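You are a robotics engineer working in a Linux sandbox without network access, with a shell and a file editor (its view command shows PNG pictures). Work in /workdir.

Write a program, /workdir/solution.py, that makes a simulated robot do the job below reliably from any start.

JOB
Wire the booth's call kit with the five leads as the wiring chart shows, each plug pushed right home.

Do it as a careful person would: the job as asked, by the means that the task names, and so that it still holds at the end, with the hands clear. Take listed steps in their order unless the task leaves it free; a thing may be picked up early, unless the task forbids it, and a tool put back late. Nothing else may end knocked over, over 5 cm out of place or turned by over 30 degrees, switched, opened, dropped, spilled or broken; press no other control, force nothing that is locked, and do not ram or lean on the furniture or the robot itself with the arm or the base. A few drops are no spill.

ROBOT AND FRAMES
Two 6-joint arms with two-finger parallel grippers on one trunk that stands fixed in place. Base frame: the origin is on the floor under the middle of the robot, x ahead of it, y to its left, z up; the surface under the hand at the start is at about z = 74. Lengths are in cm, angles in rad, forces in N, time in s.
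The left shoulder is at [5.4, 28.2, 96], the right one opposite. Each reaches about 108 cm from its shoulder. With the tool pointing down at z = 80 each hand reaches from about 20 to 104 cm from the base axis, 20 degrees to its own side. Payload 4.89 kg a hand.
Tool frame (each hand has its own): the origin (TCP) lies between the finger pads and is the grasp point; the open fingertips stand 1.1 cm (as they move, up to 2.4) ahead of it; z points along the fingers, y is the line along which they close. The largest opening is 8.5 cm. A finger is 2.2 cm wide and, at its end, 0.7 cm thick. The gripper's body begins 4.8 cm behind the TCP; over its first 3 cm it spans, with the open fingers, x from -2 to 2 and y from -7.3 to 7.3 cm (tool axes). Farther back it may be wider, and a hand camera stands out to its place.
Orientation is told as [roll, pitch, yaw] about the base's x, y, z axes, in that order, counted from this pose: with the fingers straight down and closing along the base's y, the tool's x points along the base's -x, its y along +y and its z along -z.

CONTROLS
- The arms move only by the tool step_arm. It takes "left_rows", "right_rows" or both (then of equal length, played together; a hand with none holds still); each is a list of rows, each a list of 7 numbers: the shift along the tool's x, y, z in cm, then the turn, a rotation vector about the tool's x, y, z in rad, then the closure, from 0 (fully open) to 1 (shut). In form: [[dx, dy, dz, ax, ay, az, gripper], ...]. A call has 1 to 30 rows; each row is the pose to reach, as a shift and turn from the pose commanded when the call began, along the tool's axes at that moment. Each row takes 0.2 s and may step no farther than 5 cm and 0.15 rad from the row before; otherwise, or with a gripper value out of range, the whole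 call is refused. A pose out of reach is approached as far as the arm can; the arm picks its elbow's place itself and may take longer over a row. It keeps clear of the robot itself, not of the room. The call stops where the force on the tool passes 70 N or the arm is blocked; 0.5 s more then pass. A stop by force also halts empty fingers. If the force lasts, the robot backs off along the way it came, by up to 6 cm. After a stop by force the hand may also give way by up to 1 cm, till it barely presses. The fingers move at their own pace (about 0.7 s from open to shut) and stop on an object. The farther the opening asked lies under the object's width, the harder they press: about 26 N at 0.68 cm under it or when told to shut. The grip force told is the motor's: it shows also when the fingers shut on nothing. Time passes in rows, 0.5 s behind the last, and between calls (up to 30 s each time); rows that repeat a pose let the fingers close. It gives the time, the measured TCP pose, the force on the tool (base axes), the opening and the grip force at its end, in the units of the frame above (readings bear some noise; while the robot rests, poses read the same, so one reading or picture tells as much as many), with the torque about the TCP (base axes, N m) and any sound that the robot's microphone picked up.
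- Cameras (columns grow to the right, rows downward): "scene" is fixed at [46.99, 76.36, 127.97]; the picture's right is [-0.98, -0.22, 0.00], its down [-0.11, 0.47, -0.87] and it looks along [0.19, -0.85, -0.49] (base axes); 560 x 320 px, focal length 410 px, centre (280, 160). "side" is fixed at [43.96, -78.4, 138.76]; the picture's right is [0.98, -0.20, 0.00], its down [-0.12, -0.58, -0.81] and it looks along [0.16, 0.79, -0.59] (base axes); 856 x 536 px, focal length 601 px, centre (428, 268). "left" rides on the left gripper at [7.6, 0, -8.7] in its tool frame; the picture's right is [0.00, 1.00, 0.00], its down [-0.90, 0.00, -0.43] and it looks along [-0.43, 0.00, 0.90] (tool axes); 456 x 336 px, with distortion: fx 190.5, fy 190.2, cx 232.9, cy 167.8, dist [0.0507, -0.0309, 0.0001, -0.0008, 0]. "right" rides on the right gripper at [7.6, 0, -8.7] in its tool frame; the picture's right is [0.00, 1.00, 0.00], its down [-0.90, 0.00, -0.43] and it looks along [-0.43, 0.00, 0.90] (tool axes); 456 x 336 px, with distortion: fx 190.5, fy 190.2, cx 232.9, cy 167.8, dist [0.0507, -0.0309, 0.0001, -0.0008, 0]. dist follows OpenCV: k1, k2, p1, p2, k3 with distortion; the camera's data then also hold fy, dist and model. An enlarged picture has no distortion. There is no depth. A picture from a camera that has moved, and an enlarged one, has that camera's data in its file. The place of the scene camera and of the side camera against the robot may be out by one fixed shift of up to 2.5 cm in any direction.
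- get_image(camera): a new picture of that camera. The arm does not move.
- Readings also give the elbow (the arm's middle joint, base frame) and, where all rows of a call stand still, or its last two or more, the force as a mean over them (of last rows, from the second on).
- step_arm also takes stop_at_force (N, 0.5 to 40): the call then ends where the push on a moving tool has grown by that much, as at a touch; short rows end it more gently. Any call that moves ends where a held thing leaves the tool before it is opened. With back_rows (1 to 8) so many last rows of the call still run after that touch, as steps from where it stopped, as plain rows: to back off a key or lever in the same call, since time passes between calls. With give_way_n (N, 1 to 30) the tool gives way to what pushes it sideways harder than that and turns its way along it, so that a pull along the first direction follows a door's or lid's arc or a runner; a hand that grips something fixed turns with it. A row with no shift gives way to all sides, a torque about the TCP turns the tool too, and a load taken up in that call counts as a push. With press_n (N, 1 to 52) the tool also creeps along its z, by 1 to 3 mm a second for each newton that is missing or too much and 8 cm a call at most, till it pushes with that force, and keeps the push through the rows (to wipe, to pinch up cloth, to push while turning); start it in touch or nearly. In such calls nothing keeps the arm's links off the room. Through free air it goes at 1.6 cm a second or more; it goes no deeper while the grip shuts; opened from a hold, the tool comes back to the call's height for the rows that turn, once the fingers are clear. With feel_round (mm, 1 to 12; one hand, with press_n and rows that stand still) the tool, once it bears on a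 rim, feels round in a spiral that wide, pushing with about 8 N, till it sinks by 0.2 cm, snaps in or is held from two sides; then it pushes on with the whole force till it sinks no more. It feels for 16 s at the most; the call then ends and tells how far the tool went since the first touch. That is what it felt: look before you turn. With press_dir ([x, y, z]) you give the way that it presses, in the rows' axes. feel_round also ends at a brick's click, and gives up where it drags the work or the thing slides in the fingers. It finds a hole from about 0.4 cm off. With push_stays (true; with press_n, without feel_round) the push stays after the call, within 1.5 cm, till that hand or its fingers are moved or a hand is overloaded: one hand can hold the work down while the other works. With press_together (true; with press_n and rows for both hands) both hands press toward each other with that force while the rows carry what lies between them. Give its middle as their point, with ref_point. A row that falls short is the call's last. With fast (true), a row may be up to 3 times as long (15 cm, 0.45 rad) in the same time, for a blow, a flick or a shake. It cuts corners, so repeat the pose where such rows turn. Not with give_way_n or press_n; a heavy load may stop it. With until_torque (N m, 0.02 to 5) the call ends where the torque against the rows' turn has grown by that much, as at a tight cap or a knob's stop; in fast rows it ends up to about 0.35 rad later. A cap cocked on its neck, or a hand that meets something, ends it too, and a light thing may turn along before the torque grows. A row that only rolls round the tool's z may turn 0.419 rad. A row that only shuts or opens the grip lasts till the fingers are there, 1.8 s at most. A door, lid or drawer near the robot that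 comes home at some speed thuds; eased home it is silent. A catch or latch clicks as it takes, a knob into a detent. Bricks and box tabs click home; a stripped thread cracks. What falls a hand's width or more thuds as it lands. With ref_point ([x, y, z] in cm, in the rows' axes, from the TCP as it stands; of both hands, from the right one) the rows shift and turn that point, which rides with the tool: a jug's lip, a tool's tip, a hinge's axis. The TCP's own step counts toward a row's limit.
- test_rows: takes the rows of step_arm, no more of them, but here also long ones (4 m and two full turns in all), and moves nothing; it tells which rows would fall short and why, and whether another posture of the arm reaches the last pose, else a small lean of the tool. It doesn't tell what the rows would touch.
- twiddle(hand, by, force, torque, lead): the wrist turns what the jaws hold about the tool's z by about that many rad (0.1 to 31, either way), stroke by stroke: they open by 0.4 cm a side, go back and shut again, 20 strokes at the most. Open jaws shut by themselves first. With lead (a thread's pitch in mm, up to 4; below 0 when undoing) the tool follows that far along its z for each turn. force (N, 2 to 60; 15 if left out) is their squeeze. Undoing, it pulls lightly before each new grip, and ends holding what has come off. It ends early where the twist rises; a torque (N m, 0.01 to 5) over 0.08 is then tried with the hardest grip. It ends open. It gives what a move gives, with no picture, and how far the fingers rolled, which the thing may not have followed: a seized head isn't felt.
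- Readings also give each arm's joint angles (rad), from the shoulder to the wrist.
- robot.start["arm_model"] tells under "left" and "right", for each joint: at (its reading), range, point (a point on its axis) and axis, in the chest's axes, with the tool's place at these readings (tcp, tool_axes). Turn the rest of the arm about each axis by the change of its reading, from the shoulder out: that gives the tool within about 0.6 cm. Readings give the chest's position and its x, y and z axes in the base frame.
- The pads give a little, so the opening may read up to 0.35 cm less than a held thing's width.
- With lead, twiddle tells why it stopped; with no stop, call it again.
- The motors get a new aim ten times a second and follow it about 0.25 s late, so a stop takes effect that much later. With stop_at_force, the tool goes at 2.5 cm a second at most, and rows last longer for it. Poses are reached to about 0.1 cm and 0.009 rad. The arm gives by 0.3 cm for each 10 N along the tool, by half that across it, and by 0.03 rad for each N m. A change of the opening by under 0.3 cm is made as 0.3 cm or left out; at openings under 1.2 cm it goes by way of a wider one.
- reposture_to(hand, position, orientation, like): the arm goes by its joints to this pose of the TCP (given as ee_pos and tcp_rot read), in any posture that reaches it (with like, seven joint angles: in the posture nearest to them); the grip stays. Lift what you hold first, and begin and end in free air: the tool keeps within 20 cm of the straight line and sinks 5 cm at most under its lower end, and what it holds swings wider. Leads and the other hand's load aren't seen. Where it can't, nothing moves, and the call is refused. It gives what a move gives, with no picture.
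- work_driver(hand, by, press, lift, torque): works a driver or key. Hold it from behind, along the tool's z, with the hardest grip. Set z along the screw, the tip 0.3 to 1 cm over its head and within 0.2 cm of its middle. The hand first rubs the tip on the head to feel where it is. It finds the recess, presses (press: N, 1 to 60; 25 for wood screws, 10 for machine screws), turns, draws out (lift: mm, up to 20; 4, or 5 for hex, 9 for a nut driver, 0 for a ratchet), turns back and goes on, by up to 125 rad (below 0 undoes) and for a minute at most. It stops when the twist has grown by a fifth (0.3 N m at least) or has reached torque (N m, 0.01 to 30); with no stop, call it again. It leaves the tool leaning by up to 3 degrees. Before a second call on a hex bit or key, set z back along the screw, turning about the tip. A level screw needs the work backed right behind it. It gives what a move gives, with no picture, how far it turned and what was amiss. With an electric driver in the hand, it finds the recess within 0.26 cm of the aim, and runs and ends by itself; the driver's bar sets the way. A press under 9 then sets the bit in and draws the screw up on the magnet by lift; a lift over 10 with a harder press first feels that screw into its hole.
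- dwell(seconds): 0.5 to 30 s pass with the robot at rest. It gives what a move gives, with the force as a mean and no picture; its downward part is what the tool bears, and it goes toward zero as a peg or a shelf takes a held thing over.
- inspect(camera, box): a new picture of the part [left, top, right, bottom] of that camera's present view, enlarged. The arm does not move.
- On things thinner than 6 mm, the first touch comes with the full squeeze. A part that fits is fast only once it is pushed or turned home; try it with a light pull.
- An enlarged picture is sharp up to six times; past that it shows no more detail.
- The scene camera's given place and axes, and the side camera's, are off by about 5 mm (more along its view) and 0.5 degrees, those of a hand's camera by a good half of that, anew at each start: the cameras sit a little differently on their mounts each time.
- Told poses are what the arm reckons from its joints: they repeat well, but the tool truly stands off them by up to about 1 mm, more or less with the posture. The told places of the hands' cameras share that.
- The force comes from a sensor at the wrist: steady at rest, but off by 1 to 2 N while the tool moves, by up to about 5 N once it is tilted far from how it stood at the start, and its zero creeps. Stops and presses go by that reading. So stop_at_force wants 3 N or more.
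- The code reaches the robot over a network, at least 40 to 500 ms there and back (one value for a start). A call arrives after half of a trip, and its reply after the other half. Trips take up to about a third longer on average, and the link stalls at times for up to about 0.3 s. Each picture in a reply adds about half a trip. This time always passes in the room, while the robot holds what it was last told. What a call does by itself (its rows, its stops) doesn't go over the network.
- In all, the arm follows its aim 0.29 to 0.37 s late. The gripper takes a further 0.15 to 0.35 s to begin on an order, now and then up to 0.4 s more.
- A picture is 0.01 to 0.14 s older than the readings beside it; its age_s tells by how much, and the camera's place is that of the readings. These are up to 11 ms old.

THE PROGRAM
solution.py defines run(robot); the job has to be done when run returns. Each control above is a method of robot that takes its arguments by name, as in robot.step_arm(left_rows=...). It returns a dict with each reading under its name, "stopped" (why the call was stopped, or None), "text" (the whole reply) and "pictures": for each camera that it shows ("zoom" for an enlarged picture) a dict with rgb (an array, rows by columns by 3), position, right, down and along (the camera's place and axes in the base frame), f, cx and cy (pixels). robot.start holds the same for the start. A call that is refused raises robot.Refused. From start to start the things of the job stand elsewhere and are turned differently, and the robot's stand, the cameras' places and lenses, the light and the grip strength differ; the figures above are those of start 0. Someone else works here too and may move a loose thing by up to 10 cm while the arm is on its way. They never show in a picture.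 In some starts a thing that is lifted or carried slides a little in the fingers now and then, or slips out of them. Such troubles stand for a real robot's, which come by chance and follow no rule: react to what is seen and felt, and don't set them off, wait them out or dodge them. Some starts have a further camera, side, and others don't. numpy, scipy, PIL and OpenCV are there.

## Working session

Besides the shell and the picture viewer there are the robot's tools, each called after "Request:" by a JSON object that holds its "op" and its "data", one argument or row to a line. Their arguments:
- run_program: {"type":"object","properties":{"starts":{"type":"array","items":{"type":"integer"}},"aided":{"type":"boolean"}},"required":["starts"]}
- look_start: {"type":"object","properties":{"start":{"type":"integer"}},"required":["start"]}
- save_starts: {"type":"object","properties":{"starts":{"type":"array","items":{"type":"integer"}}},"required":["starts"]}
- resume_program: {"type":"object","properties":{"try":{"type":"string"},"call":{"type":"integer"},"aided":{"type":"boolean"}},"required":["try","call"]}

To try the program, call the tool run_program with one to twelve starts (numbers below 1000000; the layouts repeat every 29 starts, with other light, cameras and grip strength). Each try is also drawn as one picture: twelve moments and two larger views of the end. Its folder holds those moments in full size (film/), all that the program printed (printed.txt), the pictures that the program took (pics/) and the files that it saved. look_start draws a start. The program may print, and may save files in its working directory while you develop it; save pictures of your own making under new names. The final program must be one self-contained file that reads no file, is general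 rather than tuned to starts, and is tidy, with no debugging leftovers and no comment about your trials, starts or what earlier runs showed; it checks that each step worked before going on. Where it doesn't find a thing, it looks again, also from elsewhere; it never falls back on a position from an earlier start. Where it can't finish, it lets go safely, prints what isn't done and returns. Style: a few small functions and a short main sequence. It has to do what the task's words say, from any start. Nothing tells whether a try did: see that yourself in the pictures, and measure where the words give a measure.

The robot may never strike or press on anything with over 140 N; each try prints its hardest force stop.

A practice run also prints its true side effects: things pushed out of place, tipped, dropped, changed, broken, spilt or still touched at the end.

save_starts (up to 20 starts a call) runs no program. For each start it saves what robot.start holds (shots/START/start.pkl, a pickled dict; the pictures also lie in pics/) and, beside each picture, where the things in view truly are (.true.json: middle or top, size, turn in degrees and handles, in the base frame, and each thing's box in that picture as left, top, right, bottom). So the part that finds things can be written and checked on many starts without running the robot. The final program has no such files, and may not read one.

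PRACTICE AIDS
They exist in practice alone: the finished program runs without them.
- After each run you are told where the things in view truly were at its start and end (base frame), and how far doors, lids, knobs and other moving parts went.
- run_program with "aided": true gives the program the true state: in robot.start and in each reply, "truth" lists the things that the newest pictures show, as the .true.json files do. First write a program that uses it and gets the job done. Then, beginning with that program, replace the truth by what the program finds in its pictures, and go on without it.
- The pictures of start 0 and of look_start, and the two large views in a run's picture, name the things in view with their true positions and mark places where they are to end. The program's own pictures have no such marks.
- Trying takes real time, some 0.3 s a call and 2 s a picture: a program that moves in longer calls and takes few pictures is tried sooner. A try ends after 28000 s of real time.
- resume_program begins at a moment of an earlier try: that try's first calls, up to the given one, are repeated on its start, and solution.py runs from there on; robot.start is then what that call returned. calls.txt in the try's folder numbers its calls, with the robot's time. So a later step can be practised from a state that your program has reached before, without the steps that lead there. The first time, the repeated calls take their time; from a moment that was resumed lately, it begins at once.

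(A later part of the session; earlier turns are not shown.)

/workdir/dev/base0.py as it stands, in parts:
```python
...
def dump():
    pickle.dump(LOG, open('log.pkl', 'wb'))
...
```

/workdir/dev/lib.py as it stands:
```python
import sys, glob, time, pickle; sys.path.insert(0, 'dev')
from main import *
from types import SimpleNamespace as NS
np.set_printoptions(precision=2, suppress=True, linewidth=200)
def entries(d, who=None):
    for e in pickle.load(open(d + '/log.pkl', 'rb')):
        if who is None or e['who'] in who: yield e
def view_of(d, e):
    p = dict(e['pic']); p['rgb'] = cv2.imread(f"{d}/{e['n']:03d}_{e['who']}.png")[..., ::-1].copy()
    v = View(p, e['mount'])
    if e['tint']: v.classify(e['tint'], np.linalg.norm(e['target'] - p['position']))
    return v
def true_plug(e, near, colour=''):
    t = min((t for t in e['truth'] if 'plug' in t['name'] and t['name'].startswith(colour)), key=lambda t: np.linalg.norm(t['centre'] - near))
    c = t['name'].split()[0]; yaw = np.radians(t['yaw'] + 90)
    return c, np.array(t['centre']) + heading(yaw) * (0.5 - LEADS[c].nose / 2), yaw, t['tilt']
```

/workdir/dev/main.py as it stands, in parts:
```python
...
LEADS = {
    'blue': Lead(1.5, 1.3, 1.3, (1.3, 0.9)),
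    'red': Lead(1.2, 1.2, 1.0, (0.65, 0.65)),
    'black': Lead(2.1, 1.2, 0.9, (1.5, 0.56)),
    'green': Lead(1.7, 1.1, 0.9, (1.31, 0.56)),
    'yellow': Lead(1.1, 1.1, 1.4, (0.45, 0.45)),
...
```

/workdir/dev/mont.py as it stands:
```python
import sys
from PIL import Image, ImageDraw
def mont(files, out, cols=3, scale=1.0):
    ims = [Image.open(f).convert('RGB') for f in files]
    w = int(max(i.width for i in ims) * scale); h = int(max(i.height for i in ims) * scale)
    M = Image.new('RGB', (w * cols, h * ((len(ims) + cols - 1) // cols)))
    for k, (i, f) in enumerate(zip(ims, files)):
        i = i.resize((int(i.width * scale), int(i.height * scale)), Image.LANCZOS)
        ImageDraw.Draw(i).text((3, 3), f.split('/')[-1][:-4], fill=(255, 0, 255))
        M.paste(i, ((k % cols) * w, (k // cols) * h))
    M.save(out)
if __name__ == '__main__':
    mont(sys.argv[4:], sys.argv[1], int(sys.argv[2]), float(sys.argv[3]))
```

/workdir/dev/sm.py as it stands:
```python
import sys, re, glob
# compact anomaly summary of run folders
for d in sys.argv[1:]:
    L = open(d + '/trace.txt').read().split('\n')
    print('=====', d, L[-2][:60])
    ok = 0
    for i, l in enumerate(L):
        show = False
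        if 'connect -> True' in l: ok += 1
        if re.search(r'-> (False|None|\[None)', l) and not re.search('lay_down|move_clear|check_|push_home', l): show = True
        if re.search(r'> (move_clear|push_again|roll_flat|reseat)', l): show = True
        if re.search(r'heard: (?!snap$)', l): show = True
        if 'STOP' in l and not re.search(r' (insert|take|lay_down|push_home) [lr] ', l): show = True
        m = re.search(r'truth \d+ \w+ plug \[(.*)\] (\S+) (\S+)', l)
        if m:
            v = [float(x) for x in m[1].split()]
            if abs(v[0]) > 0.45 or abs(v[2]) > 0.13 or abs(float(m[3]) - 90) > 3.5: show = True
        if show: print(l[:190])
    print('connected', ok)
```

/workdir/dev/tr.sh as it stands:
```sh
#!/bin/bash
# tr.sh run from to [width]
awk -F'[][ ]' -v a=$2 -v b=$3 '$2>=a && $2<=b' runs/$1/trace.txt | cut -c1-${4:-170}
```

Request:
{"op": "run_program", "data": {
  "starts": [92,121,101,109,113,124,97,100,103,105,110,115],
  "aided": true
}}

```text
start 92: the program ran to its end; ended at 670 s after 386 calls; force stops 0; side effects: none; picture: runs/015_start92/film.png
truly, at the start (base frame, cm): blue lead middle [40.1, 5.1, 74.3]; blue plug middle [52.5, 8.8, 74.6], turned -95.0 degrees; blue plug middle [51.6, -0.8, 74.6], turned -95.0 degrees; red lead middle [43.2, 24.6, 74.3]; red plug middle [53.7, 31.9, 74.6], turned -77.0 degrees; red plug middle [55.8, 22.6, 74.6], turned -77.0 degrees; black lead middle [54.4, -5.7, 74.6]; black plug middle [64.0, 2.1, 74.6], turned -72.0 degrees; black plug middle [67.1, -7.0, 74.6], turned -72.0 degrees; green lead middle [48.1, -19.7, 74.3]; green plug middle [59.8, -14.8, 74.5], turned -89.0 degrees; green plug middle [60.0, -24.4, 74.5], turned -89.0 degrees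; yellow lead middle [33.2, -24.9, 73.8]; yellow plug middle [44.8, -19.1, 74.6], turned -85.0 degrees; yellow plug middle [45.6, -28.7, 74.5], turned -85.0 degrees; tap bonnet middle [73.0, -56.0, 76.3], turned -90.0 degrees
truly, at the end (base frame, cm): blue lead middle [53.9, 14.6, 76.0]; blue plug middle [65.1, 24.0, 78.0], turned -90.0 degrees; blue plug middle [65.1, 7.8, 78.0], turned -90.0 degrees; red lead middle [54.6, 24.2, 75.9]; red plug middle [65.0, 36.0, 78.0], turned -90.0 degrees; red plug middle [65.0, 12.4, 78.0], turned -90.0 degrees; black lead middle [55.4, -1.6, 76.2]; black plug middle [64.9, 3.2, 78.0], turned -91.0 degrees; black plug middle [64.9, -12.5, 78.1], turned -90.0 degrees; green lead middle [54.2, -12.1, 75.9]; green plug middle [64.9, -1.4, 78.0], turned -90.0 degrees; green plug middle [64.9, -23.0, 78.0], turned -90.0 degrees; yellow lead middle [53.3, -32.8, 76.0]; yellow plug middle [65.1, -28.0, 78.0], turned -90.0 degrees; yellow plug middle [65.2, -38.0, 78.0], turned -90.0 degrees; tap bonnet middle [73.0, -56.0, 76.3], turned -90.0 degrees
All ten plugs are home.

start 121: the program ran to its end; ended at 656 s after 411 calls; force stops 0; side effects: none; picture: runs/015_start121/film.png
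truly, at the start (base frame, cm): blue lead middle [40.1, 5.1, 74.3]; blue plug middle [52.5, 8.8, 74.6], turned -95.0 degrees; blue plug middle [51.6, -0.8, 74.6], turned -95.0 degrees; red lead middle [43.2, 24.6, 74.3]; red plug middle [53.7, 31.9, 74.6], turned -77.0 degrees; red plug middle [55.8, 22.6, 74.6], turned -77.0 degrees; black lead middle [54.4, -5.7, 74.6]; black plug middle [64.0, 2.1, 74.6], turned -72.0 degrees; black plug middle [67.1, -7.0, 74.6], turned -72.0 degrees; green lead middle [48.1, -19.7, 74.3]; green plug middle [59.8, -14.8, 74.5], turned -89.0 degrees; green plug middle [60.0, -24.4, 74.5], turned -89.0 degrees; yellow lead middle [33.2, -24.9, 73.8]; yellow plug middle [44.8, -19.1, 74.6], turned -85.0 degrees; yellow plug middle [45.6, -28.7, 74.5], turned -85.0 degrees; wiring chart middle [92.8, 16.7, 87.3], turned -91.0 degrees
truly, at the end (base frame, cm): blue lead middle [53.6, 15.7, 75.9]; blue plug middle [65.1, 24.0, 78.0], turned -90.0 degrees; blue plug middle [65.0, 7.8, 78.0], turned -90.0 degrees; red lead middle [54.5, 24.2, 76.0]; red plug middle [64.9, 36.0, 78.0], turned -90.0 degrees; red plug middle [65.0, 12.4, 78.0], turned -90.0 degrees; black lead middle [56.2, -1.2, 76.2]; black plug middle [64.9, 3.2, 78.0], turned -90.0 degrees; black plug middle [64.9, -12.5, 78.0], turned -91.0 degrees; green lead middle [54.3, -12.1, 75.9]; green plug middle [64.9, -1.4, 78.0], turned -90.0 degrees; green plug middle [64.9, -23.0, 78.0], turned -90.0 degrees; yellow lead middle [53.3, -32.8, 76.0]; yellow plug middle [65.1, -28.0, 78.0], turned -90.0 degrees; yellow plug middle [65.2, -38.0, 78.0], turned -90.0 degrees; tap bonnet middle [73.0, -56.0, 76.3], turned -90.0 degrees
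All ten plugs are home.

start 101: the program ran to its end; ended at 645 s after 405 calls; force stops 0; side effects: none; picture: runs/015_start101/film.png
truly, at the start (base frame, cm): blue lead middle [45.6, 0.9, 74.5]; blue plug middle [52.9, 12.1, 74.6], turned -57.0 degrees; blue plug middle [57.9, 3.5, 74.7], turned -51.0 degrees; red lead middle [44.4, 20.6, 74.3]; red plug middle [53.0, 30.0, 74.6], turned -65.0 degrees; red plug middle [57.1, 21.3, 74.6], turned -65.0 degrees; black lead middle [49.1, -6.2, 74.3]; black plug middle [60.8, -1.2, 74.6], turned -86.0 degrees; black plug middle [61.0, -10.7, 74.6], turned -89.0 degrees; green lead middle [47.7, -8.9, 74.5]; green plug middle [60.0, -5.1, 74.5], turned -93.0 degrees; green plug middle [58.9, -14.6, 74.5], turned -97.0 degrees; yellow lead middle [49.8, -42.6, 74.3]; yellow plug middle [62.1, -38.4, 74.5], turned -93.0 degrees; yellow plug middle [61.6, -48.0, 74.5], turned -93.0 degrees; wiring chart middle [90.6, 11.2, 87.3], turned -92.0 degrees
truly, at the end (base frame, cm): blue lead middle [53.8, 11.3, 75.8]; blue plug middle [65.1, 19.0, 78.0], turned -90.0 degrees; blue plug middle [65.1, 2.8, 77.9], turned -90.0 degrees; red lead middle [55.0, 20.5, 77.3]; red plug middle [65.0, 31.0, 78.0], turned -89.0 degrees; red plug middle [65.0, 7.4, 78.0], turned -91.0 degrees; black lead middle [53.7, -8.6, 75.9]; black plug middle [64.9, -1.8, 78.0], turned -91.0 degrees; black plug middle [64.9, -17.5, 78.0], turned -90.0 degrees; green lead middle [54.4, -16.6, 76.1]; green plug middle [64.9, -6.4, 78.0], turned -90.0 degrees; green plug middle [64.9, -27.9, 77.9], turned -91.0 degrees; yellow lead middle [53.3, -37.8, 76.0]; yellow plug middle [65.1, -33.0, 78.0], turned -90.0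 degrees; yellow plug middle [65.2, -43.0, 78.0], turned -90.0 degrees; tap bonnet middle [73.0, -61.0, 76.3], turned -90.0 degrees
All ten plugs are home.

start 109: the program ran to its end; ended at 4163 s after 2609 calls; force stops 0; side effects: none; picture: runs/015_start109/film.png
truly, at the start (base frame, cm): blue lead middle [66.8, 5.8, 74.4]; blue plug middle [78.5, 12.0, 74.6], turned -90.0 degrees; blue plug middle [78.6, 2.4, 74.6], turned -90.0 degrees; red lead middle [56.3, 13.4, 74.3]; red plug middle [65.5, 22.3, 74.6], turned -68.0 degrees; red plug middle [69.2, 13.4, 74.6], turned -68.0 degrees; black lead middle [61.7, -2.1, 74.3]; black plug middle [71.0, 6.6, 74.6], turned -69.0 degrees; black plug middle [74.4, -2.4, 74.6], turned -69.0 degrees; green lead middle [54.4, -19.8, 74.3]; green plug middle [67.1, -18.5, 74.5], turned -106.0 degrees; green plug middle [64.3, -27.7, 74.5], turned -106.0 degrees; yellow lead middle [58.2, -41.1, 74.3]; yellow plug middle [70.1, -35.9, 74.5], turned -88.0 degrees; yellow plug middle [70.4, -45.5, 74.5], turned -88.0 degrees
truly, at the end (base frame, cm): blue lead middle [69.6, 2.7, 76.1]; blue plug middle [80.1, 14.0, 78.0], turned -89.0 degrees; blue plug middle [80.1, -2.3, 78.0], turned -88.0 degrees; red lead middle [69.5, 14.3, 76.0]; red plug middle [80.0, 26.0, 78.0], turned -90.0 degrees; red plug middle [79.9, 2.4, 78.0], turned -90.0 degrees; black lead middle [68.7, -12.3, 75.8]; black plug middle [79.9, -6.7, 78.0], turned -91.0 degrees; black plug middle [79.7, -22.1, 77.9], turned -100.0 degrees; green lead middle [65.3, -23.6, 75.4]; green plug middle [69.5, -11.5, 75.3], turned -89.0 degrees; green plug middle [79.9, -32.9, 78.0], turned -91.0 degrees; yellow lead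 middle [68.3, -43.2, 76.0]; yellow plug middle [80.2, -38.0, 78.0], turned -90.0 degrees; yellow plug middle [80.2, -48.0, 78.0], turned -90.0 degrees; wiring chart middle [105.8, 9.5, 87.3], turned -90.0 degrees
Not done: green plug in HUB: USB

start 113: the program ran to its end; ended at 823 s after 488 calls; force stops 0; side effects: none; picture: runs/015_start113/film.png
truly, at the start (base frame, cm): blue lead middle [59.3, 17.9, 74.3]; blue plug middle [69.4, 26.0, 74.6], turned -73.0 degrees; blue plug middle [72.2, 16.9, 74.6], turned -73.0 degrees; red lead middle [60.7, 44.4, 74.3]; red plug middle [73.4, 45.2, 74.6], turned -108.0 degrees; red plug middle [70.5, 36.1, 74.6], turned -108.0 degrees; black lead middle [67.1, 0.3, 74.3]; black plug middle [77.5, 7.8, 74.6], turned -74.0 degrees; black plug middle [79.7, -1.5, 74.6], turned -77.0 degrees; green lead middle [53.7, -2.0, 74.3]; green plug middle [63.7, 6.0, 74.5], turned -73.0 degrees; green plug middle [66.4, -3.3, 74.6], turned -74.0 degrees; yellow lead middle [59.5, -28.4, 74.3]; yellow plug middle [71.6, -23.7, 74.5], turned -90.0 degrees; yellow plug middle [71.6, -33.3, 74.5], turned -90.0 degrees
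truly, at the end (base frame, cm): blue lead middle [68.7, 20.6, 75.9]; blue plug middle [80.1, 29.0, 78.0], turned -90.0 degrees; blue plug middle [80.1, 12.8, 78.0], turned -90.0 degrees; red lead middle [69.5, 29.3, 76.1]; red plug middle [80.0, 41.0, 78.0], turned -90.0 degrees; red plug middle [79.9, 17.4, 78.0], turned -90.0 degrees; black lead middle [68.7, 0.2, 75.9]; black plug middle [79.9, 8.2, 78.0], turned -90.0 degrees; black plug middle [79.9, -7.5, 78.0], turned -91.0 degrees; green lead middle [69.8, -7.5, 76.1]; green plug middle [79.9, 3.6, 78.0], turned -90.0 degrees; green plug middle [79.9, -18.0, 78.0], turned -90.0 degrees; yellow lead middle [68.3, -28.2, 76.0]; yellow plug middle [80.1, -23.0, 78.0], turned -90.0 degrees; yellow plug middle [80.2, -33.0, 78.0], turned -90.0 degrees; tap bonnet middle [88.0, -51.0, 76.3], turned -90.0 degrees
All ten plugs are home.

start 124: the program ran to its end; ended at 655 s after 422 calls; force stops 0; side effects: none; picture: runs/015_start124/film.png
truly, at the start (base frame, cm): blue lead middle [57.9, 6.4, 74.4]; blue plug middle [68.5, 13.9, 74.6], turned -76.0 degrees; blue plug middle [70.8, 4.6, 74.6], turned -76.0 degrees; red lead middle [48.8, 29.4, 74.3]; red plug middle [61.6, 29.7, 74.6], turned -111.0 degrees; red plug middle [58.2, 20.7, 74.6], turned -111.0 degrees; black lead middle [61.6, 3.4, 74.3]; black plug middle [73.2, 8.9, 74.6], turned -87.0 degrees; black plug middle [73.7, -0.7, 74.6], turned -87.0 degrees; green lead middle [53.6, -13.4, 74.3]; green plug middle [63.2, -5.0, 74.5], turned -71.0 degrees; green plug middle [66.3, -14.1, 74.5], turned -71.0 degrees; yellow lead middle [49.4, -29.3, 74.3]; yellow plug middle [59.8, -21.4, 74.5], turned -75.0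 degrees; yellow plug middle [62.4, -30.7, 74.5], turned -75.0 degrees
truly, at the end (base frame, cm): blue lead middle [63.8, 21.6, 75.9]; blue plug middle [75.1, 29.0, 78.0], turned -90.0 degrees; blue plug middle [75.1, 12.8, 78.0], turned -90.0 degrees; red lead middle [64.6, 29.3, 76.2]; red plug middle [75.0, 41.0, 78.0], turned -90.0 degrees; red plug middle [75.0, 17.4, 78.0], turned -90.0 degrees; black lead middle [63.6, 0.4, 75.9]; black plug middle [74.9, 8.2, 78.0], turned -90.0 degrees; black plug middle [74.9, -7.5, 78.0], turned -90.0 degrees; green lead middle [64.2, -7.3, 76.1]; green plug middle [74.9, 3.6, 78.0], turned -90.0 degrees; green plug middle [74.9, -18.0, 78.0], turned -90.0 degrees; yellow lead middle [63.4, -28.6, 76.0]; yellow plug middle [75.2, -23.0, 78.0], turned -90.0 degrees; yellow plug middle [75.2, -33.0, 78.0], turned -90.0 degrees; tap bonnet middle [83.0, -51.0, 76.3], turned -90.0 degrees
All ten plugs are home.

start 97: the program ran to its end; ended at 680 s after 406 calls; force stops 0; side effects: none; picture: runs/015_start97/film.png
truly, at the start (base frame, cm): blue lead middle [46.0, 23.6, 74.3]; blue plug middle [58.2, 27.8, 74.6], turned -93.0 degrees; blue plug middle [57.8, 18.2, 74.6], turned -93.0 degrees; red lead middle [47.7, 50.4, 74.3]; red plug middle [60.4, 50.8, 74.6], turned -110.0 degrees; red plug middle [57.2, 41.8, 74.6], turned -110.0 degrees; black lead middle [41.7, 17.2, 74.4]; black plug middle [52.9, 23.2, 74.6], turned -84.0 degrees; black plug middle [54.0, 13.6, 74.6], turned -84.0 degrees; green lead middle [39.0, -6.0, 74.3]; green plug middle [50.9, -1.5, 74.5], turned -91.0 degrees; green plug middle [50.7, -11.1, 74.5], turned -91.0 degrees; yellow lead middle [39.4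, -17.6, 74.3]; yellow plug middle [52.3, -19.1, 74.5], turned -118.0 degrees; yellow plug middle [47.7, -27.5, 74.5], turned -118.0 degrees
truly, at the end (base frame, cm): blue lead middle [53.7, 26.0, 75.7]; blue plug middle [65.1, 34.0, 78.0], turned -90.0 degrees; blue plug middle [65.1, 17.8, 78.0], turned -90.0 degrees; red lead middle [54.5, 34.1, 76.2]; red plug middle [64.9, 46.0, 78.0], turned -90.0 degrees; red plug middle [65.0, 22.4, 78.0], turned -90.0 degrees; black lead middle [53.6, 5.4, 75.9]; black plug middle [64.9, 13.2, 78.0], turned -89.0 degrees; black plug middle [64.9, -2.5, 78.0], turned -90.0 degrees; green lead middle [54.3, -2.3, 76.1]; green plug middle [64.9, 8.6, 78.1], turned -90.0 degrees; green plug middle [64.9, -13.0, 78.0], turned -90.0 degrees; yellow lead middle [53.3, -22.8, 76.0]; yellow plug middle [65.2, -18.0, 78.0], turned -90.0 degrees; yellow plug middle [65.2, -28.0, 78.0], turned -90.0 degrees; tap bonnet middle [73.0, -46.0, 76.3], turned -90.0 degrees
All ten plugs are home.

start 100: the program ran to its end; ended at 637 s after 383 calls; force stops 0; side effects: none; picture: runs/015_start100/film.png
truly, at the start (base frame, cm): blue lead middle [50.6, 23.2, 74.4]; blue plug middle [62.6, 28.1, 74.7], turned -89.0 degrees; blue plug middle [62.7, 18.4, 74.6], turned -93.0 degrees; red lead middle [61.8, 28.5, 74.4]; red plug middle [72.2, 35.9, 74.6], turned -75.0 degrees; red plug middle [74.5, 26.7, 74.6], turned -78.0 degrees; black lead middle [57.2, 20.4, 74.4]; black plug middle [69.7, 18.2, 74.6], turned -124.0 degrees; black plug middle [64.7, 10.0, 74.6], turned -121.0 degrees; green lead middle [49.8, -6.7, 74.3]; green plug middle [62.0, -1.2, 74.5], turned -84.0 degrees; green plug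 middle [61.2, -10.5, 74.5], turned -83.0 degrees; yellow lead middle [47.9, -16.7, 74.3]; yellow plug middle [59.7, -15.0, 74.6], turned -107.0 degrees; yellow plug middle [59.5, -23.8, 74.5], turned -103.0 degrees
truly, at the end (base frame, cm): blue lead middle [63.6, 26.0, 75.9]; blue plug middle [75.1, 34.0, 78.0], turned -90.0 degrees; blue plug middle [75.0, 17.8, 78.0], turned -90.0 degrees; red lead middle [64.5, 34.2, 75.9]; red plug middle [75.0, 46.0, 78.0], turned -89.0 degrees; red plug middle [75.0, 22.4, 78.0], turned -91.0 degrees; black lead middle [63.6, 5.4, 75.9]; black plug middle [74.9, 13.2, 78.0], turned -90.0 degrees; black plug middle [74.9, -2.5, 78.0], turned -90.0 degrees; green lead middle [64.7, -4.1, 76.4]; green plug middle [74.9, 8.6, 78.0], turned -90.0 degrees; green plug middle [74.9, -13.0, 78.0], turned -90.0 degrees; yellow lead middle [64.2, -19.6, 76.1]; yellow plug middle [75.1, -18.0, 78.0], turned -90.0 degrees; yellow plug middle [75.1, -28.0, 78.0], turned -90.0 degrees; tap bonnet middle [83.0, -46.0, 76.3], turned -90.0 degrees
All ten plugs are home.

start 103: the program ran to its end; ended at 528 s after 367 calls; force stops 0; side effects: none; picture: runs/015_start103/film.png
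truly, at the start (base frame, cm): blue lead middle [63.2, 3.6, 74.3]; blue plug middle [75.0, 8.7, 74.6], turned -88.0 degrees; blue plug middle [75.4, -0.9, 74.6], turned -88.0 degrees; red lead middle [57.0, 25.5, 74.3]; red plug middle [69.7, 24.3, 74.6], turned -117.0 degrees; red plug middle [65.3, 15.8, 74.6], turned -117.0 degrees; black lead middle [61.2, 0.4, 74.4]; black plug middle [73.6, 3.3, 74.6], turned -99.0 degrees; black plug middle [72.1, -6.2, 74.6], turned -99.0 degrees; green lead middle [62.0, -19.3, 74.3]; green plug middle [73.6, -14.0, 74.5], turned -88.0 degrees; green plug middle [74.0, -23.6, 74.5], turned -88.0 degrees; yellow lead middle [54.8, -32.4, 74.3]; yellow plug middle [66.0, -25.8, 74.5], turned -81.0 degrees; yellow plug middle [67.5, -35.2, 74.5], turned -81.0 degrees; tap bonnet middle [88.0, -56.0, 76.3], turned -90.0 degrees
truly, at the end (base frame, cm): blue lead middle [68.9, 14.4, 75.8]; blue plug middle [80.1, 24.0, 78.0], turned -90.0 degrees; blue plug middle [80.1, 7.8, 78.0], turned -89.0 degrees; red lead middle [69.6, 24.3, 76.0]; red plug middle [80.0, 36.0, 78.0], turned -90.0 degrees; red plug middle [80.0, 12.4, 78.0], turned -90.0 degrees; black lead middle [69.7, -1.4, 76.0]; black plug middle [79.9, 3.2, 78.0], turned -91.0 degrees; black plug middle [79.9, -12.5, 78.0], turned -91.0 degrees; green lead middle [69.3, -12.2, 76.0]; green plug middle [79.9, -1.4, 78.0], turned -90.0 degrees; green plug middle [79.9, -23.0, 78.0], turned -90.0 degrees; yellow lead middle [68.3, -33.2, 76.0]; yellow plug middle [80.2, -28.0, 78.0], turned -90.0 degrees; yellow plug middle [80.2, -38.0, 78.0], turned -90.0 degrees; tap bonnet middle [88.0, -56.0, 76.3], turned -90.0 degrees
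All ten plugs are home.

start 105: the program ran to its end; ended at 2067 s after 1310 calls; force stops 0; side effects: none; picture: runs/015_start105/film.png
truly, at the start (base frame, cm): blue lead middle [53.2, 17.6, 74.3]; blue plug middle [63.8, 24.9, 74.6], turned -77.0 degrees; blue plug middle [66.0, 15.6, 74.6], turned -77.0 degrees; red lead middle [59.7, 37.8, 74.3]; red plug middle [70.3, 44.9, 74.6], turned -78.0 degrees; red plug middle [72.2, 35.5, 74.6], turned -78.0 degrees; black lead middle [61.7, -2.6, 74.3]; black plug middle [71.2, 5.9, 74.6], turned -70.0 degrees; black plug middle [74.4, -3.1, 74.6], turned -70.0 degrees; green lead middle [46.2, -3.8, 74.2]; green plug middle [56.5, 3.7, 74.5], turned -76.0 degrees; green plug middle [58.8, -5.7, 74.6], turned -76.0 degrees; yellow lead middle [57.6, -28.6, 74.3]; yellow plug middle [70.5, -27.3, 74.5], turned -106.0 degrees; yellow plug middle [67.9, -36.5, 74.5], turned -106.0 degrees
truly, at the end (base frame, cm): blue lead middle [63.7, 20.7, 75.9]; blue plug middle [75.1, 29.0, 78.0], turned -90.0 degrees; blue plug middle [75.1, 12.8, 78.0], turned -90.0 degrees; red lead middle [64.5, 29.3, 76.1]; red plug middle [75.0, 41.0, 78.0], turned -90.0 degrees; red plug middle [75.0, 17.4, 78.0], turned -90.0 degrees; black lead middle [64.8, 0.3, 76.4]; black plug middle [74.8, 8.2, 77.9], turned -91.0 degrees; black plug middle [74.9, -7.5, 78.0], turned -90.0 degrees; green lead middle [67.1, -4.3, 77.7]; green plug middle [74.9, 3.6, 78.1], turned 90.0 degrees; green plug middle [74.9, -17.9, 78.0], turned -91.0 degrees; yellow lead middle [63.3, -27.8, 76.0]; yellow plug middle [75.1, -23.0, 78.0], turned -90.0 degrees; yellow plug middle [75.2, -33.0, 78.0], turned -90.0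 degrees; tap bonnet middle [83.0, -51.0, 76.3], turned -90.0 degrees
All ten plugs are home.

start 110: the program ran to its end; ended at 873 s after 591 calls; force stops 0; side effects: none; picture: runs/015_start110/film.png
truly, at the start (base frame, cm): blue lead middle [60.6, 29.4, 74.4]; blue plug middle [73.6, 30.6, 74.6], turned -106.0 degrees; blue plug middle [70.8, 21.4, 74.6], turned -108.0 degrees; red lead middle [61.2, 38.8, 74.4]; red plug middle [69.3, 48.9, 74.6], turned -58.0 degrees; red plug middle [73.6, 40.6, 74.6], turned -59.0 degrees; black lead middle [66.2, 13.9, 74.3]; black plug middle [78.6, 11.1, 74.6], turned -125.0 degrees; black plug middle [73.2, 3.2, 74.6], turned -125.0 degrees; green lead middle [64.6, -6.9, 74.4]; green plug middle [77.2, -4.7, 74.5], turned -104.0 degrees; green plug middle [75.2, -14.1, 74.5], turned -103.0 degrees; yellow lead middle [53.9, -12.9, 74.3]; yellow plug middle [65.7, -15.9, 74.6], turned -133.0 degrees; yellow plug middle [62.0, -23.2, 74.5], turned -119.0 degrees
truly, at the end (base frame, cm): blue lead middle [68.6, 26.0, 76.0]; blue plug middle [80.1, 34.0, 78.0], turned -91.0 degrees; blue plug middle [80.1, 17.8, 78.0], turned -90.0 degrees; red lead middle [69.6, 34.2, 76.0]; red plug middle [80.0, 46.0, 78.0], turned -90.0 degrees; red plug middle [80.0, 22.4, 78.0], turned -90.0 degrees; black lead middle [68.6, 5.4, 75.9]; black plug middle [79.9, 13.2, 78.0], turned -90.0 degrees; black plug middle [79.9, -2.5, 78.0], turned -91.0 degrees; green lead middle [69.4, -3.6, 76.1]; green plug middle [79.8, 8.4, 78.0], turned -85.0 degrees; green plug middle [79.9, -13.0, 78.0], turned -90.0 degrees; yellow lead middle [70.3, -19.3, 76.0]; yellow plug middle [80.1, -18.0, 78.0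], turned -90.0 degrees; yellow plug middle [80.2, -28.0, 78.0], turned -91.0 degrees; tap bonnet middle [88.0, -46.0, 76.3], turned -90.0 degrees
All ten plugs are home.

start 115: the program ran to its end; ended at 557 s after 386 calls; force stops 0; side effects: none; picture: runs/015_start115/film.png
truly, at the start (base frame, cm): blue lead middle [50.1, 19.1, 74.3]; blue plug middle [63.0, 20.8, 74.6], turned -104.0 degrees; blue plug middle [60.7, 11.5, 74.6], turned -104.0 degrees; red lead middle [41.7, 18.1, 74.4]; red plug middle [50.9, 26.8, 74.6], turned -68.0 degrees; red plug middle [54.6, 18.0, 74.6], turned -72.0 degrees; black lead middle [44.2, 4.0, 74.3]; black plug middle [56.6, 7.0, 74.6], turned -99.0 degrees; black plug middle [55.1, -2.5, 74.6], turned -99.0 degrees; green lead middle [42.3, -18.2, 74.5]; green plug middle [51.4, -9.3, 74.5], turned -69.0 degrees; green plug middle [55.1, -18.1, 74.5], turned -68.0 degrees; yellow lead middle [36.4, -19.2, 74.2]; yellow plug middle [48.8, -16.5, 74.5], turned -98.0 degrees; yellow plug middle [48.1, -24.0, 74.5], turned -89.0 degrees; wiring chart middle [91.6, 20.4, 87.3], turned -93.0 degrees
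truly, at the end (base frame, cm): blue lead middle [53.7, 16.0, 76.0]; blue plug middle [65.1, 24.0, 78.0], turned -90.0 degrees; blue plug middle [65.1, 7.8, 78.0], turned -90.0 degrees; red lead middle [54.5, 24.1, 76.2]; red plug middle [65.0, 36.0, 78.0], turned -90.0 degrees; red plug middle [65.0, 12.4, 78.0], turned -90.0 degrees; black lead middle [54.7, -2.1, 78.4]; black plug middle [64.9, 3.2, 78.0], turned -90.0 degrees; black plug middle [64.9, -12.5, 78.1], turned -90.0 degrees; green lead middle [54.9, -14.0, 76.1]; green plug middle [64.9, -1.4, 78.0], turned -90.0 degrees; green plug middle [64.8, -23.1, 77.9], turned -88.0 degrees; yellow lead middle [54.2, -29.7, 76.1]; yellow plug middle [65.1, -28.0, 78.0], turned -90.0 degrees; yellow plug middle [65.2, -38.0, 78.0], turned -90.0 degrees; tap bonnet middle [73.0, -56.0, 76.3], turned -90.0 degrees
All ten plugs are home.
```

```bash
cd /workdir; python dev/sm.py runs/015_start109 | grep -v "plug_in_socket" | cut -c1-140 | head -48; echo ...;  python dev/sm.py runs/015_start109 | grep -E "move_clear (left|right)|truth" | cut -c1-100 | tail -12
```

```text
===== runs/015_start109 [2609 4163s] real time 6183
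[256 378s] > move_clear right green(67.12,-18.63,-16;0.75) #64 [ 67.54 -14.42  74.33]  0
[329 498s] > move_clear right green(63.42,-14.72,9;0.97) #77 [ 62.54 -18.2   74.33]  0
[348 531s] > move_clear right green(62.11,-17.50,61;0.99) #80 [ 59.54 -12.42  74.33]  1
[376 591s]    truth 84 green plug [ 0.18 -0.02  0.65] 1.0 64 [79.6, 82.7]
[425 664s] insert right [ 79.26 -11.36  80.16] [ 81.53 -11.45  78.02] 0.900 -> False
[428 672s] connect -> False
[448 701s]    truth 89 green plug [ 0.04 -0.02  0.6 ] 1.0 63 [79.5, 82.7]
[503 783s] insert right [ 79.27 -11.37  80.15] [ 81.53 -11.45  78.02] 0.900 -> False
[506 792s] connect -> False
[518 806s] > move_clear right green(68.77,-8.92,20;0.98) #93 [ 69.54 -11.94  74.33]  4
[546 856s]    truth 97 green plug [-0.01 -0.03  0.73] 0.0 64 [79.6, 82.7]
[600 937s] insert right [ 79.26 -11.36  80.1 ] [ 81.53 -11.45  78.02] 0.900 -> False
[603 946s] connect -> False
[615 961s] > move_clear right green(69.86,-8.86,17;0.98) #101 [ 69.54 -12.76  74.33]  6
[621 973s]       move_clear r [61.83, -11.19, 77.26] [-0.004, -0.005, 0.262] F [-0.3, -0.1, 0.0] w 0.24 43.0 STOP heard: pop
[689 1067s]    truth 120 green plug [ 0.07 -0.09  0.6 ] 0.0 64 [79.5, 82.7]
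[740 1143s] insert right [ 79.29 -11.35  80.12] [ 81.53 -11.45  78.02] 0.900 -> False
[743 1152s] connect -> False
[756 1168s] > move_clear right green(69.91,-9.83,18;0.98) #124 [ 69.54 -13.74  74.33]  8
[783 1219s]    truth 128 green plug [ 0.13 -0.04  0.72] 1.0 63 [79.6, 82.8]
[834 1297s] insert right [ 79.33 -11.36  80.1 ] [ 81.53 -11.45  78.02] 0.900 -> False
[837 1306s] connect -> False
[857 1336s]    truth 133 green plug [-0.02 -0.03  0.7 ] 0.0 63 [79.6, 82.8]
[911 1416s] insert right [ 79.29 -11.36  80.11] [ 81.53 -11.45  78.02] 0.900 -> False
[914 1425s] connect -> False
[934 1455s]    truth 138 green plug [ 0.1  -0.08  0.71] -1.0 63 [79.6, 82.9]
[986 1533s] insert right [ 79.23 -11.37  80.06] [ 81.53 -11.45  78.02] 0.900 -> False
[989 1542s] connect -> False
[1001 1558s] > move_clear right green(69.93,-9.80,16;0.98) #142 [ 69.54 -13.62  74.33]  12
[1007 1569s]       move_clear r [61.32, -11.6, 77.34] [0.003, 0.0, 0.162] F [-0.8, 0.1, -0.6] w 0.2 42.6 STOP heard: pop
[1076 1670s]    truth 161 green plug [ 0.09 -0.03  0.65] 0.0 64 [79.5, 82.7]
[1127 1746s] insert right [ 79.28 -11.39  80.14] [ 81.53 -11.45  78.02] 0.900 -> False
[1130 1755s] connect -> False
[1142 1770s] > move_clear right green(69.84,-10.06,15;0.98) #165 [ 69.54 -13.83  74.33]  14
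[1169 1821s]    truth 169 green plug [ 0.02 -0.04  0.71] 0.0 63 [79.5, 82.8]
[1225 1904s] insert right [ 79.31 -11.39  80.16] [ 81.53 -11.45  78.02] 0.900 -> False
[1228 1913s] connect -> False
[1241 1929s] > move_clear right green(69.76,-9.99,15;0.98) #173 [ 68.54 -13.78  74.33]  16
[1268 1979s]    truth 177 green plug [ 0.14 -0.04  0.69] 0.0 62 [79.6, 82.8]
[1320 2056s] insert right [ 79.34 -11.36  80.15] [ 81.53 -11.45  78.02] 0.900 -> False
[1323 2065s] connect -> False
[1335 2081s] > move_clear right green(69.70,-10.53,3;0.98) #181 [ 68.54 -13.67  74.33]  18
[1362 2132s]    truth 185 green plug [ 0.04 -0.03  0.53] 0.0 65 [79.5, 82.6]
[1413 2210s] insert right [ 79.33 -11.32  80.07] [ 81.53 -11.45  78.02] 0.900 -> False
[1416 2219s] connect -> False
[1428 2234s] > move_clear right green(69.65,-10.67,5;0.98) #189 [ 68.54 -13.91  74.33]  20
[1455 2281s]    truth 193 green plug [-0.05 -0.05  0.62] 1.0 64 [79.5, 82.7]
...
[2083 3292s] > move_clear right green(68.76,-10.35,6;0.98) #249 [ 69.54 -13.67  74.33]  36
[2102 3327s] > move_clear right green(69.50,-13.78,7;0.98) #252 [ 67.54 -10.14  74.33]  37
[2122 3364s] > move_clear right green(66.65,-10.16,17;0.98) #255 [ 63.54 -19.03  74.33]  38
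[2149 3416s]    truth 259 green plug [-0.09 -0.1   0.6 ] 0.0 66 [79.6, 82.6]
[2222 3526s] > move_clear right green(69.65,-11.63,1;0.98) #263 [ 65.54 -20.7   74.33]  40
[2249 3576s]    truth 267 green plug [-0.   -0.03  0.59] 0.0 66 [79.6, 82.6]
[2323 3686s] > move_clear right green(69.56,-11.59,1;0.98) #271 [ 65.54 -20.64  74.33]  42
[2350 3738s]    truth 275 green plug [-0.05 -0.09  0.58] 0.0 65 [79.6, 82.6]
[2424 3851s] > move_clear right green(69.49,-11.61,2;0.98) #279 [ 65.54 -20.69  74.33]  44
[2451 3909s]    truth 283 green plug [ 0.04 -0.07  0.49] 0.0 68 [79.6, 82.5]
[2517 4009s] > move_clear right green(69.70,-11.73,1;0.98) #287 [ 65.54 -20.81  74.33]  46
[2544 4063s]    truth 291 green plug [ 0.01 -0.03  0.62] -1.0 65 [79.5, 82.6]
```

```bash
cd /workdir; python dev/sm.py runs/015_start105 | grep -v -E "plug_in_socket|connect -> False" | cut -c1-130 | head -50
```

```text
===== runs/015_start105 [1310 2067s] real time 3160
[64 64s] > move_clear right black(74.57,-3.21,18;0.94) #28 [64.52 -2.16 74.29]  0
[294 425s] > move_clear right green(60.69,-3.24,19;0.98) #71 [ 57.52 -12.06  74.29]  0
[344 507s] take left G(56.4,3.7,12,l0.2,w1.7) 73.991 -> False
[356 520s] > move_clear left green(56.83,4.27,64;0.98) #83 [61.52 -0.43 74.29]  1
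[375 557s] > move_clear left green(60.31,2.07,39;0.99) #86 [63.52 -1.8  74.29]  2
[411 626s] > move_clear left green(59.86,-5.00,-11;0.98) #93 [61.52 -0.4  74.29]  4
[438 682s]    truth 97 green plug [-0.08  0.06  0.49] 1.0 68 [79.5, 82.4]
[498 771s] insert left [74.23  3.6  80.03] [76.52  3.63 77.99] 0.900 -> False
[513 795s] > move_clear left green(64.74,4.36,14;0.98) #101 [62.52  0.65 74.29]  6
[519 808s]       move_clear l [56.61, 1.7, 77.24] [0.004, -0.002, 0.359] F [0.5, -1.7, 1.2] w 0.21 35.5 STOP
[540 843s]    truth 105 green plug [-0.09 -0.01  0.58] 0.0 67 [79.5, 82.5]
[595 924s] insert left [74.23  3.6  80.08] [76.52  3.63 77.99] 0.900 -> False
[610 946s] > move_clear left green(64.94,4.40,19;0.98) #109 [62.52  0.43 74.29]  8
[637 996s]    truth 113 green plug [-0.07 -0.03  0.52] 1.0 67 [79.5, 82.4]
[694 1079s] insert left [74.26  3.61 80.03] [76.52  3.63 77.99] 0.900 -> False
[709 1101s] > move_clear left green(64.87,4.36,19;0.98) #117 [62.52  0.4  74.29]  10
[736 1153s]    truth 121 green plug [-0.09  0.04  0.63] 0.0 67 [79.6, 82.5]
[796 1242s] insert left [74.2   3.62 80.39] [76.52  3.63 77.99] 0.900 -> False
[811 1264s] > move_clear left green(64.92,5.14,22;0.96) #125 [62.52  0.99 74.29]  12
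[817 1278s]       move_clear l [64.13, 4.73, 76.92] [0.0, -0.012, 0.384] F [3.0, 0.5, 2.1] w 1.77 35.6 STOP
[833 1300s]       connect l [63.73, 4.28, 78.71] [0.002, -0.199, 0.426] F [-1.1, -1.0, 0.8] w 1.73 35.7 STOP
[835 1304s]    truth 129 green plug [-0.11 -0.05  0.7 ] -1.0 65 [79.6, 82.7]
[836 1306s] insert left [74.21  3.64 80.07] [76.52  3.63 77.99] 0.900 -> False
[839 1314s]       lay_down l [63.84, 0.68, 76.91] [0.0, -0.196, 0.003] F [-0.3, -1.5, 2.7] w 1.67 36.0 STOP heard: pop
[908 1402s]    truth 149 green plug [-0.18  0.01  0.57] 0.0 66 [79.5, 82.5]
[971 1495s] insert left [74.25  3.63 80.12] [76.52  3.63 77.99] 0.900 -> False
[990 1524s] take left G(64.4,4.3,16,l0.2,w1.7) 73.991 -> False
[1001 1536s] > move_clear left green(64.77,4.35,16;0.94) #157 [63.52  0.52 74.29]  16
[1020 1576s] > move_clear left green(49.65,-0.29,161;0.98) #160 [54.52  4.74 74.29]  17
[1039 1611s] > move_clear left green(53.50,4.81,116;0.74) #163 [57.52  8.12 74.29]  18
[1058 1650s] > move_clear left green(52.93,-1.02,164;0.98) #166 [54.52  4.13 74.29]  19
[1077 1687s] > move_clear left green(55.34,2.16,126;0.99) #169 [63.52  0.74 74.29]  20
[1113 1750s] > move_clear left green(63.99,0.81,87;0.99) #176 [63.52 -9.18 74.29]  22
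[1140 1806s]    truth 180 green plug [-0.13 -0.01  0.63] 180.0 65 [79.5, 82.6]
[1198 1892s] insert left [74.28  3.61 80.09] [76.52  3.63 77.99] 0.900 -> False
[1247 1973s] > move_clear left green(66.18,1.03,92;0.76) #192 [64.52  6.03 74.29]  26
[1274 2028s]    truth 196 green plug [-0.08  0.02  0.13] 180.0 85 [79.9, 81.4]
connected 11
```

```bash
cd /workdir; ls runs/015_start109/film | head -20 | tr '\n' ' '; python dev/mont.py v/m.png 2 1.0 runs/015_start109/083_close_look.png runs/015_start109/084_midline.png runs/015_start109/088_close_look.png runs/015_start109/087_overview.png runs/015_start105/096_close_look.png runs/015_start105/097_midline.png
```

```text
00_0s.png 01_70s.png 02_193s.png 03_385s.png 04_736s.png 05_1011s.png 06_1536s.png 07_2095s.png 08_2578s.png 09_3013s.png 10_3707s.png 11_4163s.png 
```

View /workdir/v/m.png

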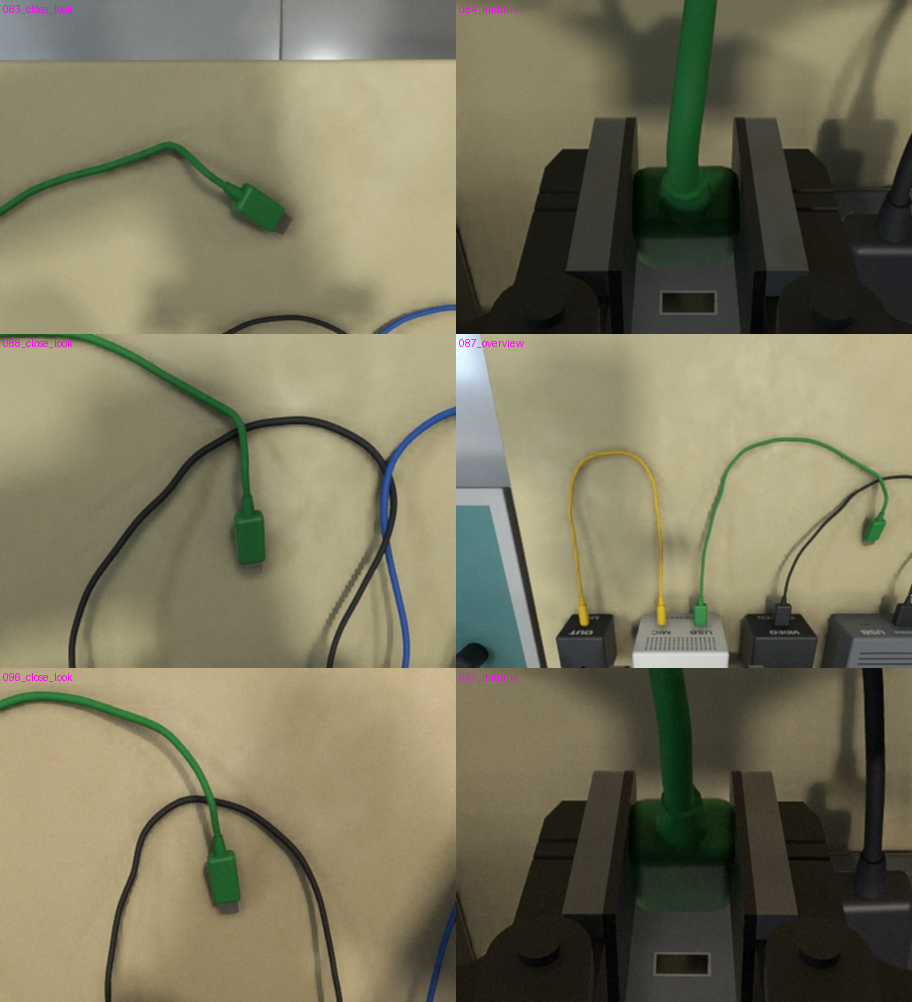

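```bash
cd /workdir; grep -E "take (left|right)|> lay_down|STOP" runs/015_start109/trace.txt | awk -F'[][ ]' '$2>=256 && $2<=376' | grep -v push_home | cut -c1-130; echo; grep -E "take (left|right)|> lay_down|STOP" runs/015_start105/trace.txt | awk -F'[][ ]' '$2>=340 && $2<=438' | grep -v push_home | cut -c1-130; python dev/mont.py v/m.png 4 0.55 runs/015_start109/{064,077,080,083}_close_look.png runs/015_start105/{083,086,089,093}_close_look.png
```

```text
[260 385s]       take r [59.94, -16.35, 76.46] [0.0, 0.0, -0.356] F [-1.1, -0.6, 0.1] w 1.27 0.0 STOP
[261 387s] take right G(60.0,-16.3,-20,l0.0,w0.4) 74.020 -> True
[263 395s] > lay_down right G(60.0,-14.4,0,l0.0,w0.4)
[279 423s] take left G(65.8,21.9,49,l0.2,w1.2) 74.029 -> True
[306 464s] take right G(64.0,-27.7,-18,l0.2,w1.7) 74.020 -> True
[334 507s] take right G(61.4,-15.0,9,l0.0,w1.7) 74.020 -> True
[336 513s] > lay_down right G(60.5,-18.2,0,l0.0,w1.7)
[352 539s]       take r [59.82, -21.32, 76.45] [0.0, 0.0, 0.871] F [-0.6, -0.4, 0.6] w 1.32 0.1 STOP
[353 541s] take right G(59.8,-21.3,50,l0.0,w0.4) 74.020 -> True
[355 547s] > lay_down right G(55.5,-12.4,0,l0.0,w0.4)
[373 580s] take right G(56.5,-11.5,58,l0.2,w1.7) 74.020 -> True

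[344 507s]       take l [55.91, 3.6, 77.15] [0.002, -0.202, 0.206] F [0.1, 0.1, 1.5] w 2.6 0.7 STOP
[344 507s] take left G(56.4,3.7,12,l0.2,w1.7) 73.991 -> False
[361 530s] take left G(54.9,0.2,66,l0.0,w0.4) 73.991 -> True
[363 536s] > lay_down left G(57.0,-0.4,0,l0.0,w0.4)
[365 544s]       lay_down l [57.13, -0.33, 76.76] [-0.005, 0.0, 0.002] F [-1.1, -0.3, 2.5] w 0.29 35.5 STOP
[380 566s] take left G(55.0,-3.2,57,l0.0,w0.4) 73.991 -> True
[382 574s] > lay_down left G(56.1,-1.8,0,l0.0,w0.4)
[399 609s] take left G(59.3,-5.1,-15,l0.2,w1.7) 73.991 -> True
[416 635s] take left G(53.9,-5.7,46,l0.0,w0.4) 73.991 -> True
[418 642s] > lay_down left G(55.5,-0.4,0,l0.0,w0.4)
[435 675s] take left G(60.5,0.1,9,l0.2,w1.7) 73.991 -> True
```

View /workdir/v/m.png

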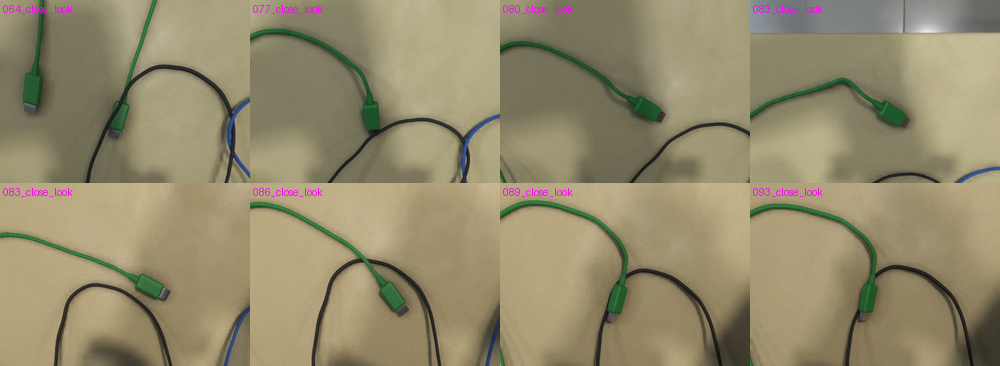

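```bash
cd /workdir; dev/tr.sh 015_start109 344 349 150; cat > dev/t26.py <<'E'
from lib import *
import re
D=[]
for d in sorted(glob.glob('runs/01[12345]_*')):
    if not glob.glob(d+'/log.pkl'): continue
    k=0
    for e in entries(d,('midline',)):
        t=min((t for t in e['truth'] if 'plug' in t['name']),key=lambda t:np.linalg.norm(t['centre']-e['target']))
        c=t['name'].split()[0]
        if d.endswith('start109') and e['n']>140: continue
        D.append(dict(d=d,e=e,c=c,tilt=t['tilt'],err=np.array(t['centre'])-e['target']+(0.5-LEADS[c].nose/2)*X,t=t))
pickle.dump(D,open('v/mid.pkl','wb'))
print(len(D),Counter(int(x['tilt']) for x in D).most_common())
sel=[x for x in D if abs(x['tilt']-90)>4][:60]
print([(x['c'],x['tilt'],round(x['err'][2],2)) for x in sel])
tiles=[]
for c in LEADS:
    xs=[x for x in D if x['c']==c]; xs=xs[:2]+sorted(xs,key=lambda x:x['tilt'])[:2]+sorted(xs,key=lambda x:-x['tilt'])[:2]
    for x in xs:
        im=cv2.imread(f"{x['d']}/{x['e']['n']:03d}_midline.png")[:,108:348]; im=cv2.resize((255*(im/255.)**0.6).astype(np.uint8),None,fx=.62,fy=.62,interpolation=cv2.INTER_AREA)
        cv2.putText(im,f"{x['tilt']} {x['err'][0]:.2f} {x['err'][2]:.2f}",(1,11),0,0.38,(255,255,255)); tiles.append(im)
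cv2.imwrite('v/m.png',np.vstack([np.hstack(tiles[i:i+6]) for i in range(0,30,6)]))
E
python dev/t26.py
```

```text
[345 527s] overview -> [green(62.01,-17.33,55;0.91)]
[345 527s] choose -> [green(62.01,-17.33,55;0.91) HUB: USB False]
[348 531s] close_look right green(62.01,-17.33,55;0.91)  -> [green(62.11,-17.50,61;0.99) #80]
[348 531s] hindrance #80 G(62.0,-17.8,61,l0.2,w1.7) green(62.11,-17.50,61;0.99) right  -> 0.030
[348 531s] > move_clear right green(62.11,-17.50,61;0.99) #80 [ 59.54 -12.42  74.33]  1
507 [(90, 396), (89, 30), (91, 24), (88, 14), (92, 5), (87, 4), (93, 4), (86, 4), (63, 4), (94, 3), (67, 3), (64, 3), (85, 2), (65, 2), (84, 1), (78, 1), (81, 1), (101, 1), (95, 1), (68, 1), (66, 1), (82, 1), (76, 1)]
[('yellow', 84, np.float64(0.15)), ('red', 78, np.float64(0.28)), ('red', 81, np.float64(0.19)), ('black', 101, np.float64(-0.13)), ('green', 95, np.float64(0.44)), ('green', 85, np.float64(0.16)), ('green', 68, np.float64(0.49)), ('green', 67, np.float64(0.58)), ('green', 67, np.float64(0.52)), ('green', 67, np.float64(0.63)), ('green', 65, np.float64(0.7)), ('green', 66, np.float64(0.57)), ('green', 65, np.float64(0.63)), ('green', 85, np.float64(0.13)), ('green', 64, np.float64(0.65)), ('green', 63, np.float64(0.6)), ('green', 64, np.float64(0.73)), ('green', 64, np.float64(0.6)), ('green', 63, np.float64(0.72)), ('green', 63, np.float64(0.7)), ('green', 63, np.float64(0.71)), ('black', 82, np.float64(0.22)), ('black', 76, np.float64(0.41))]
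```

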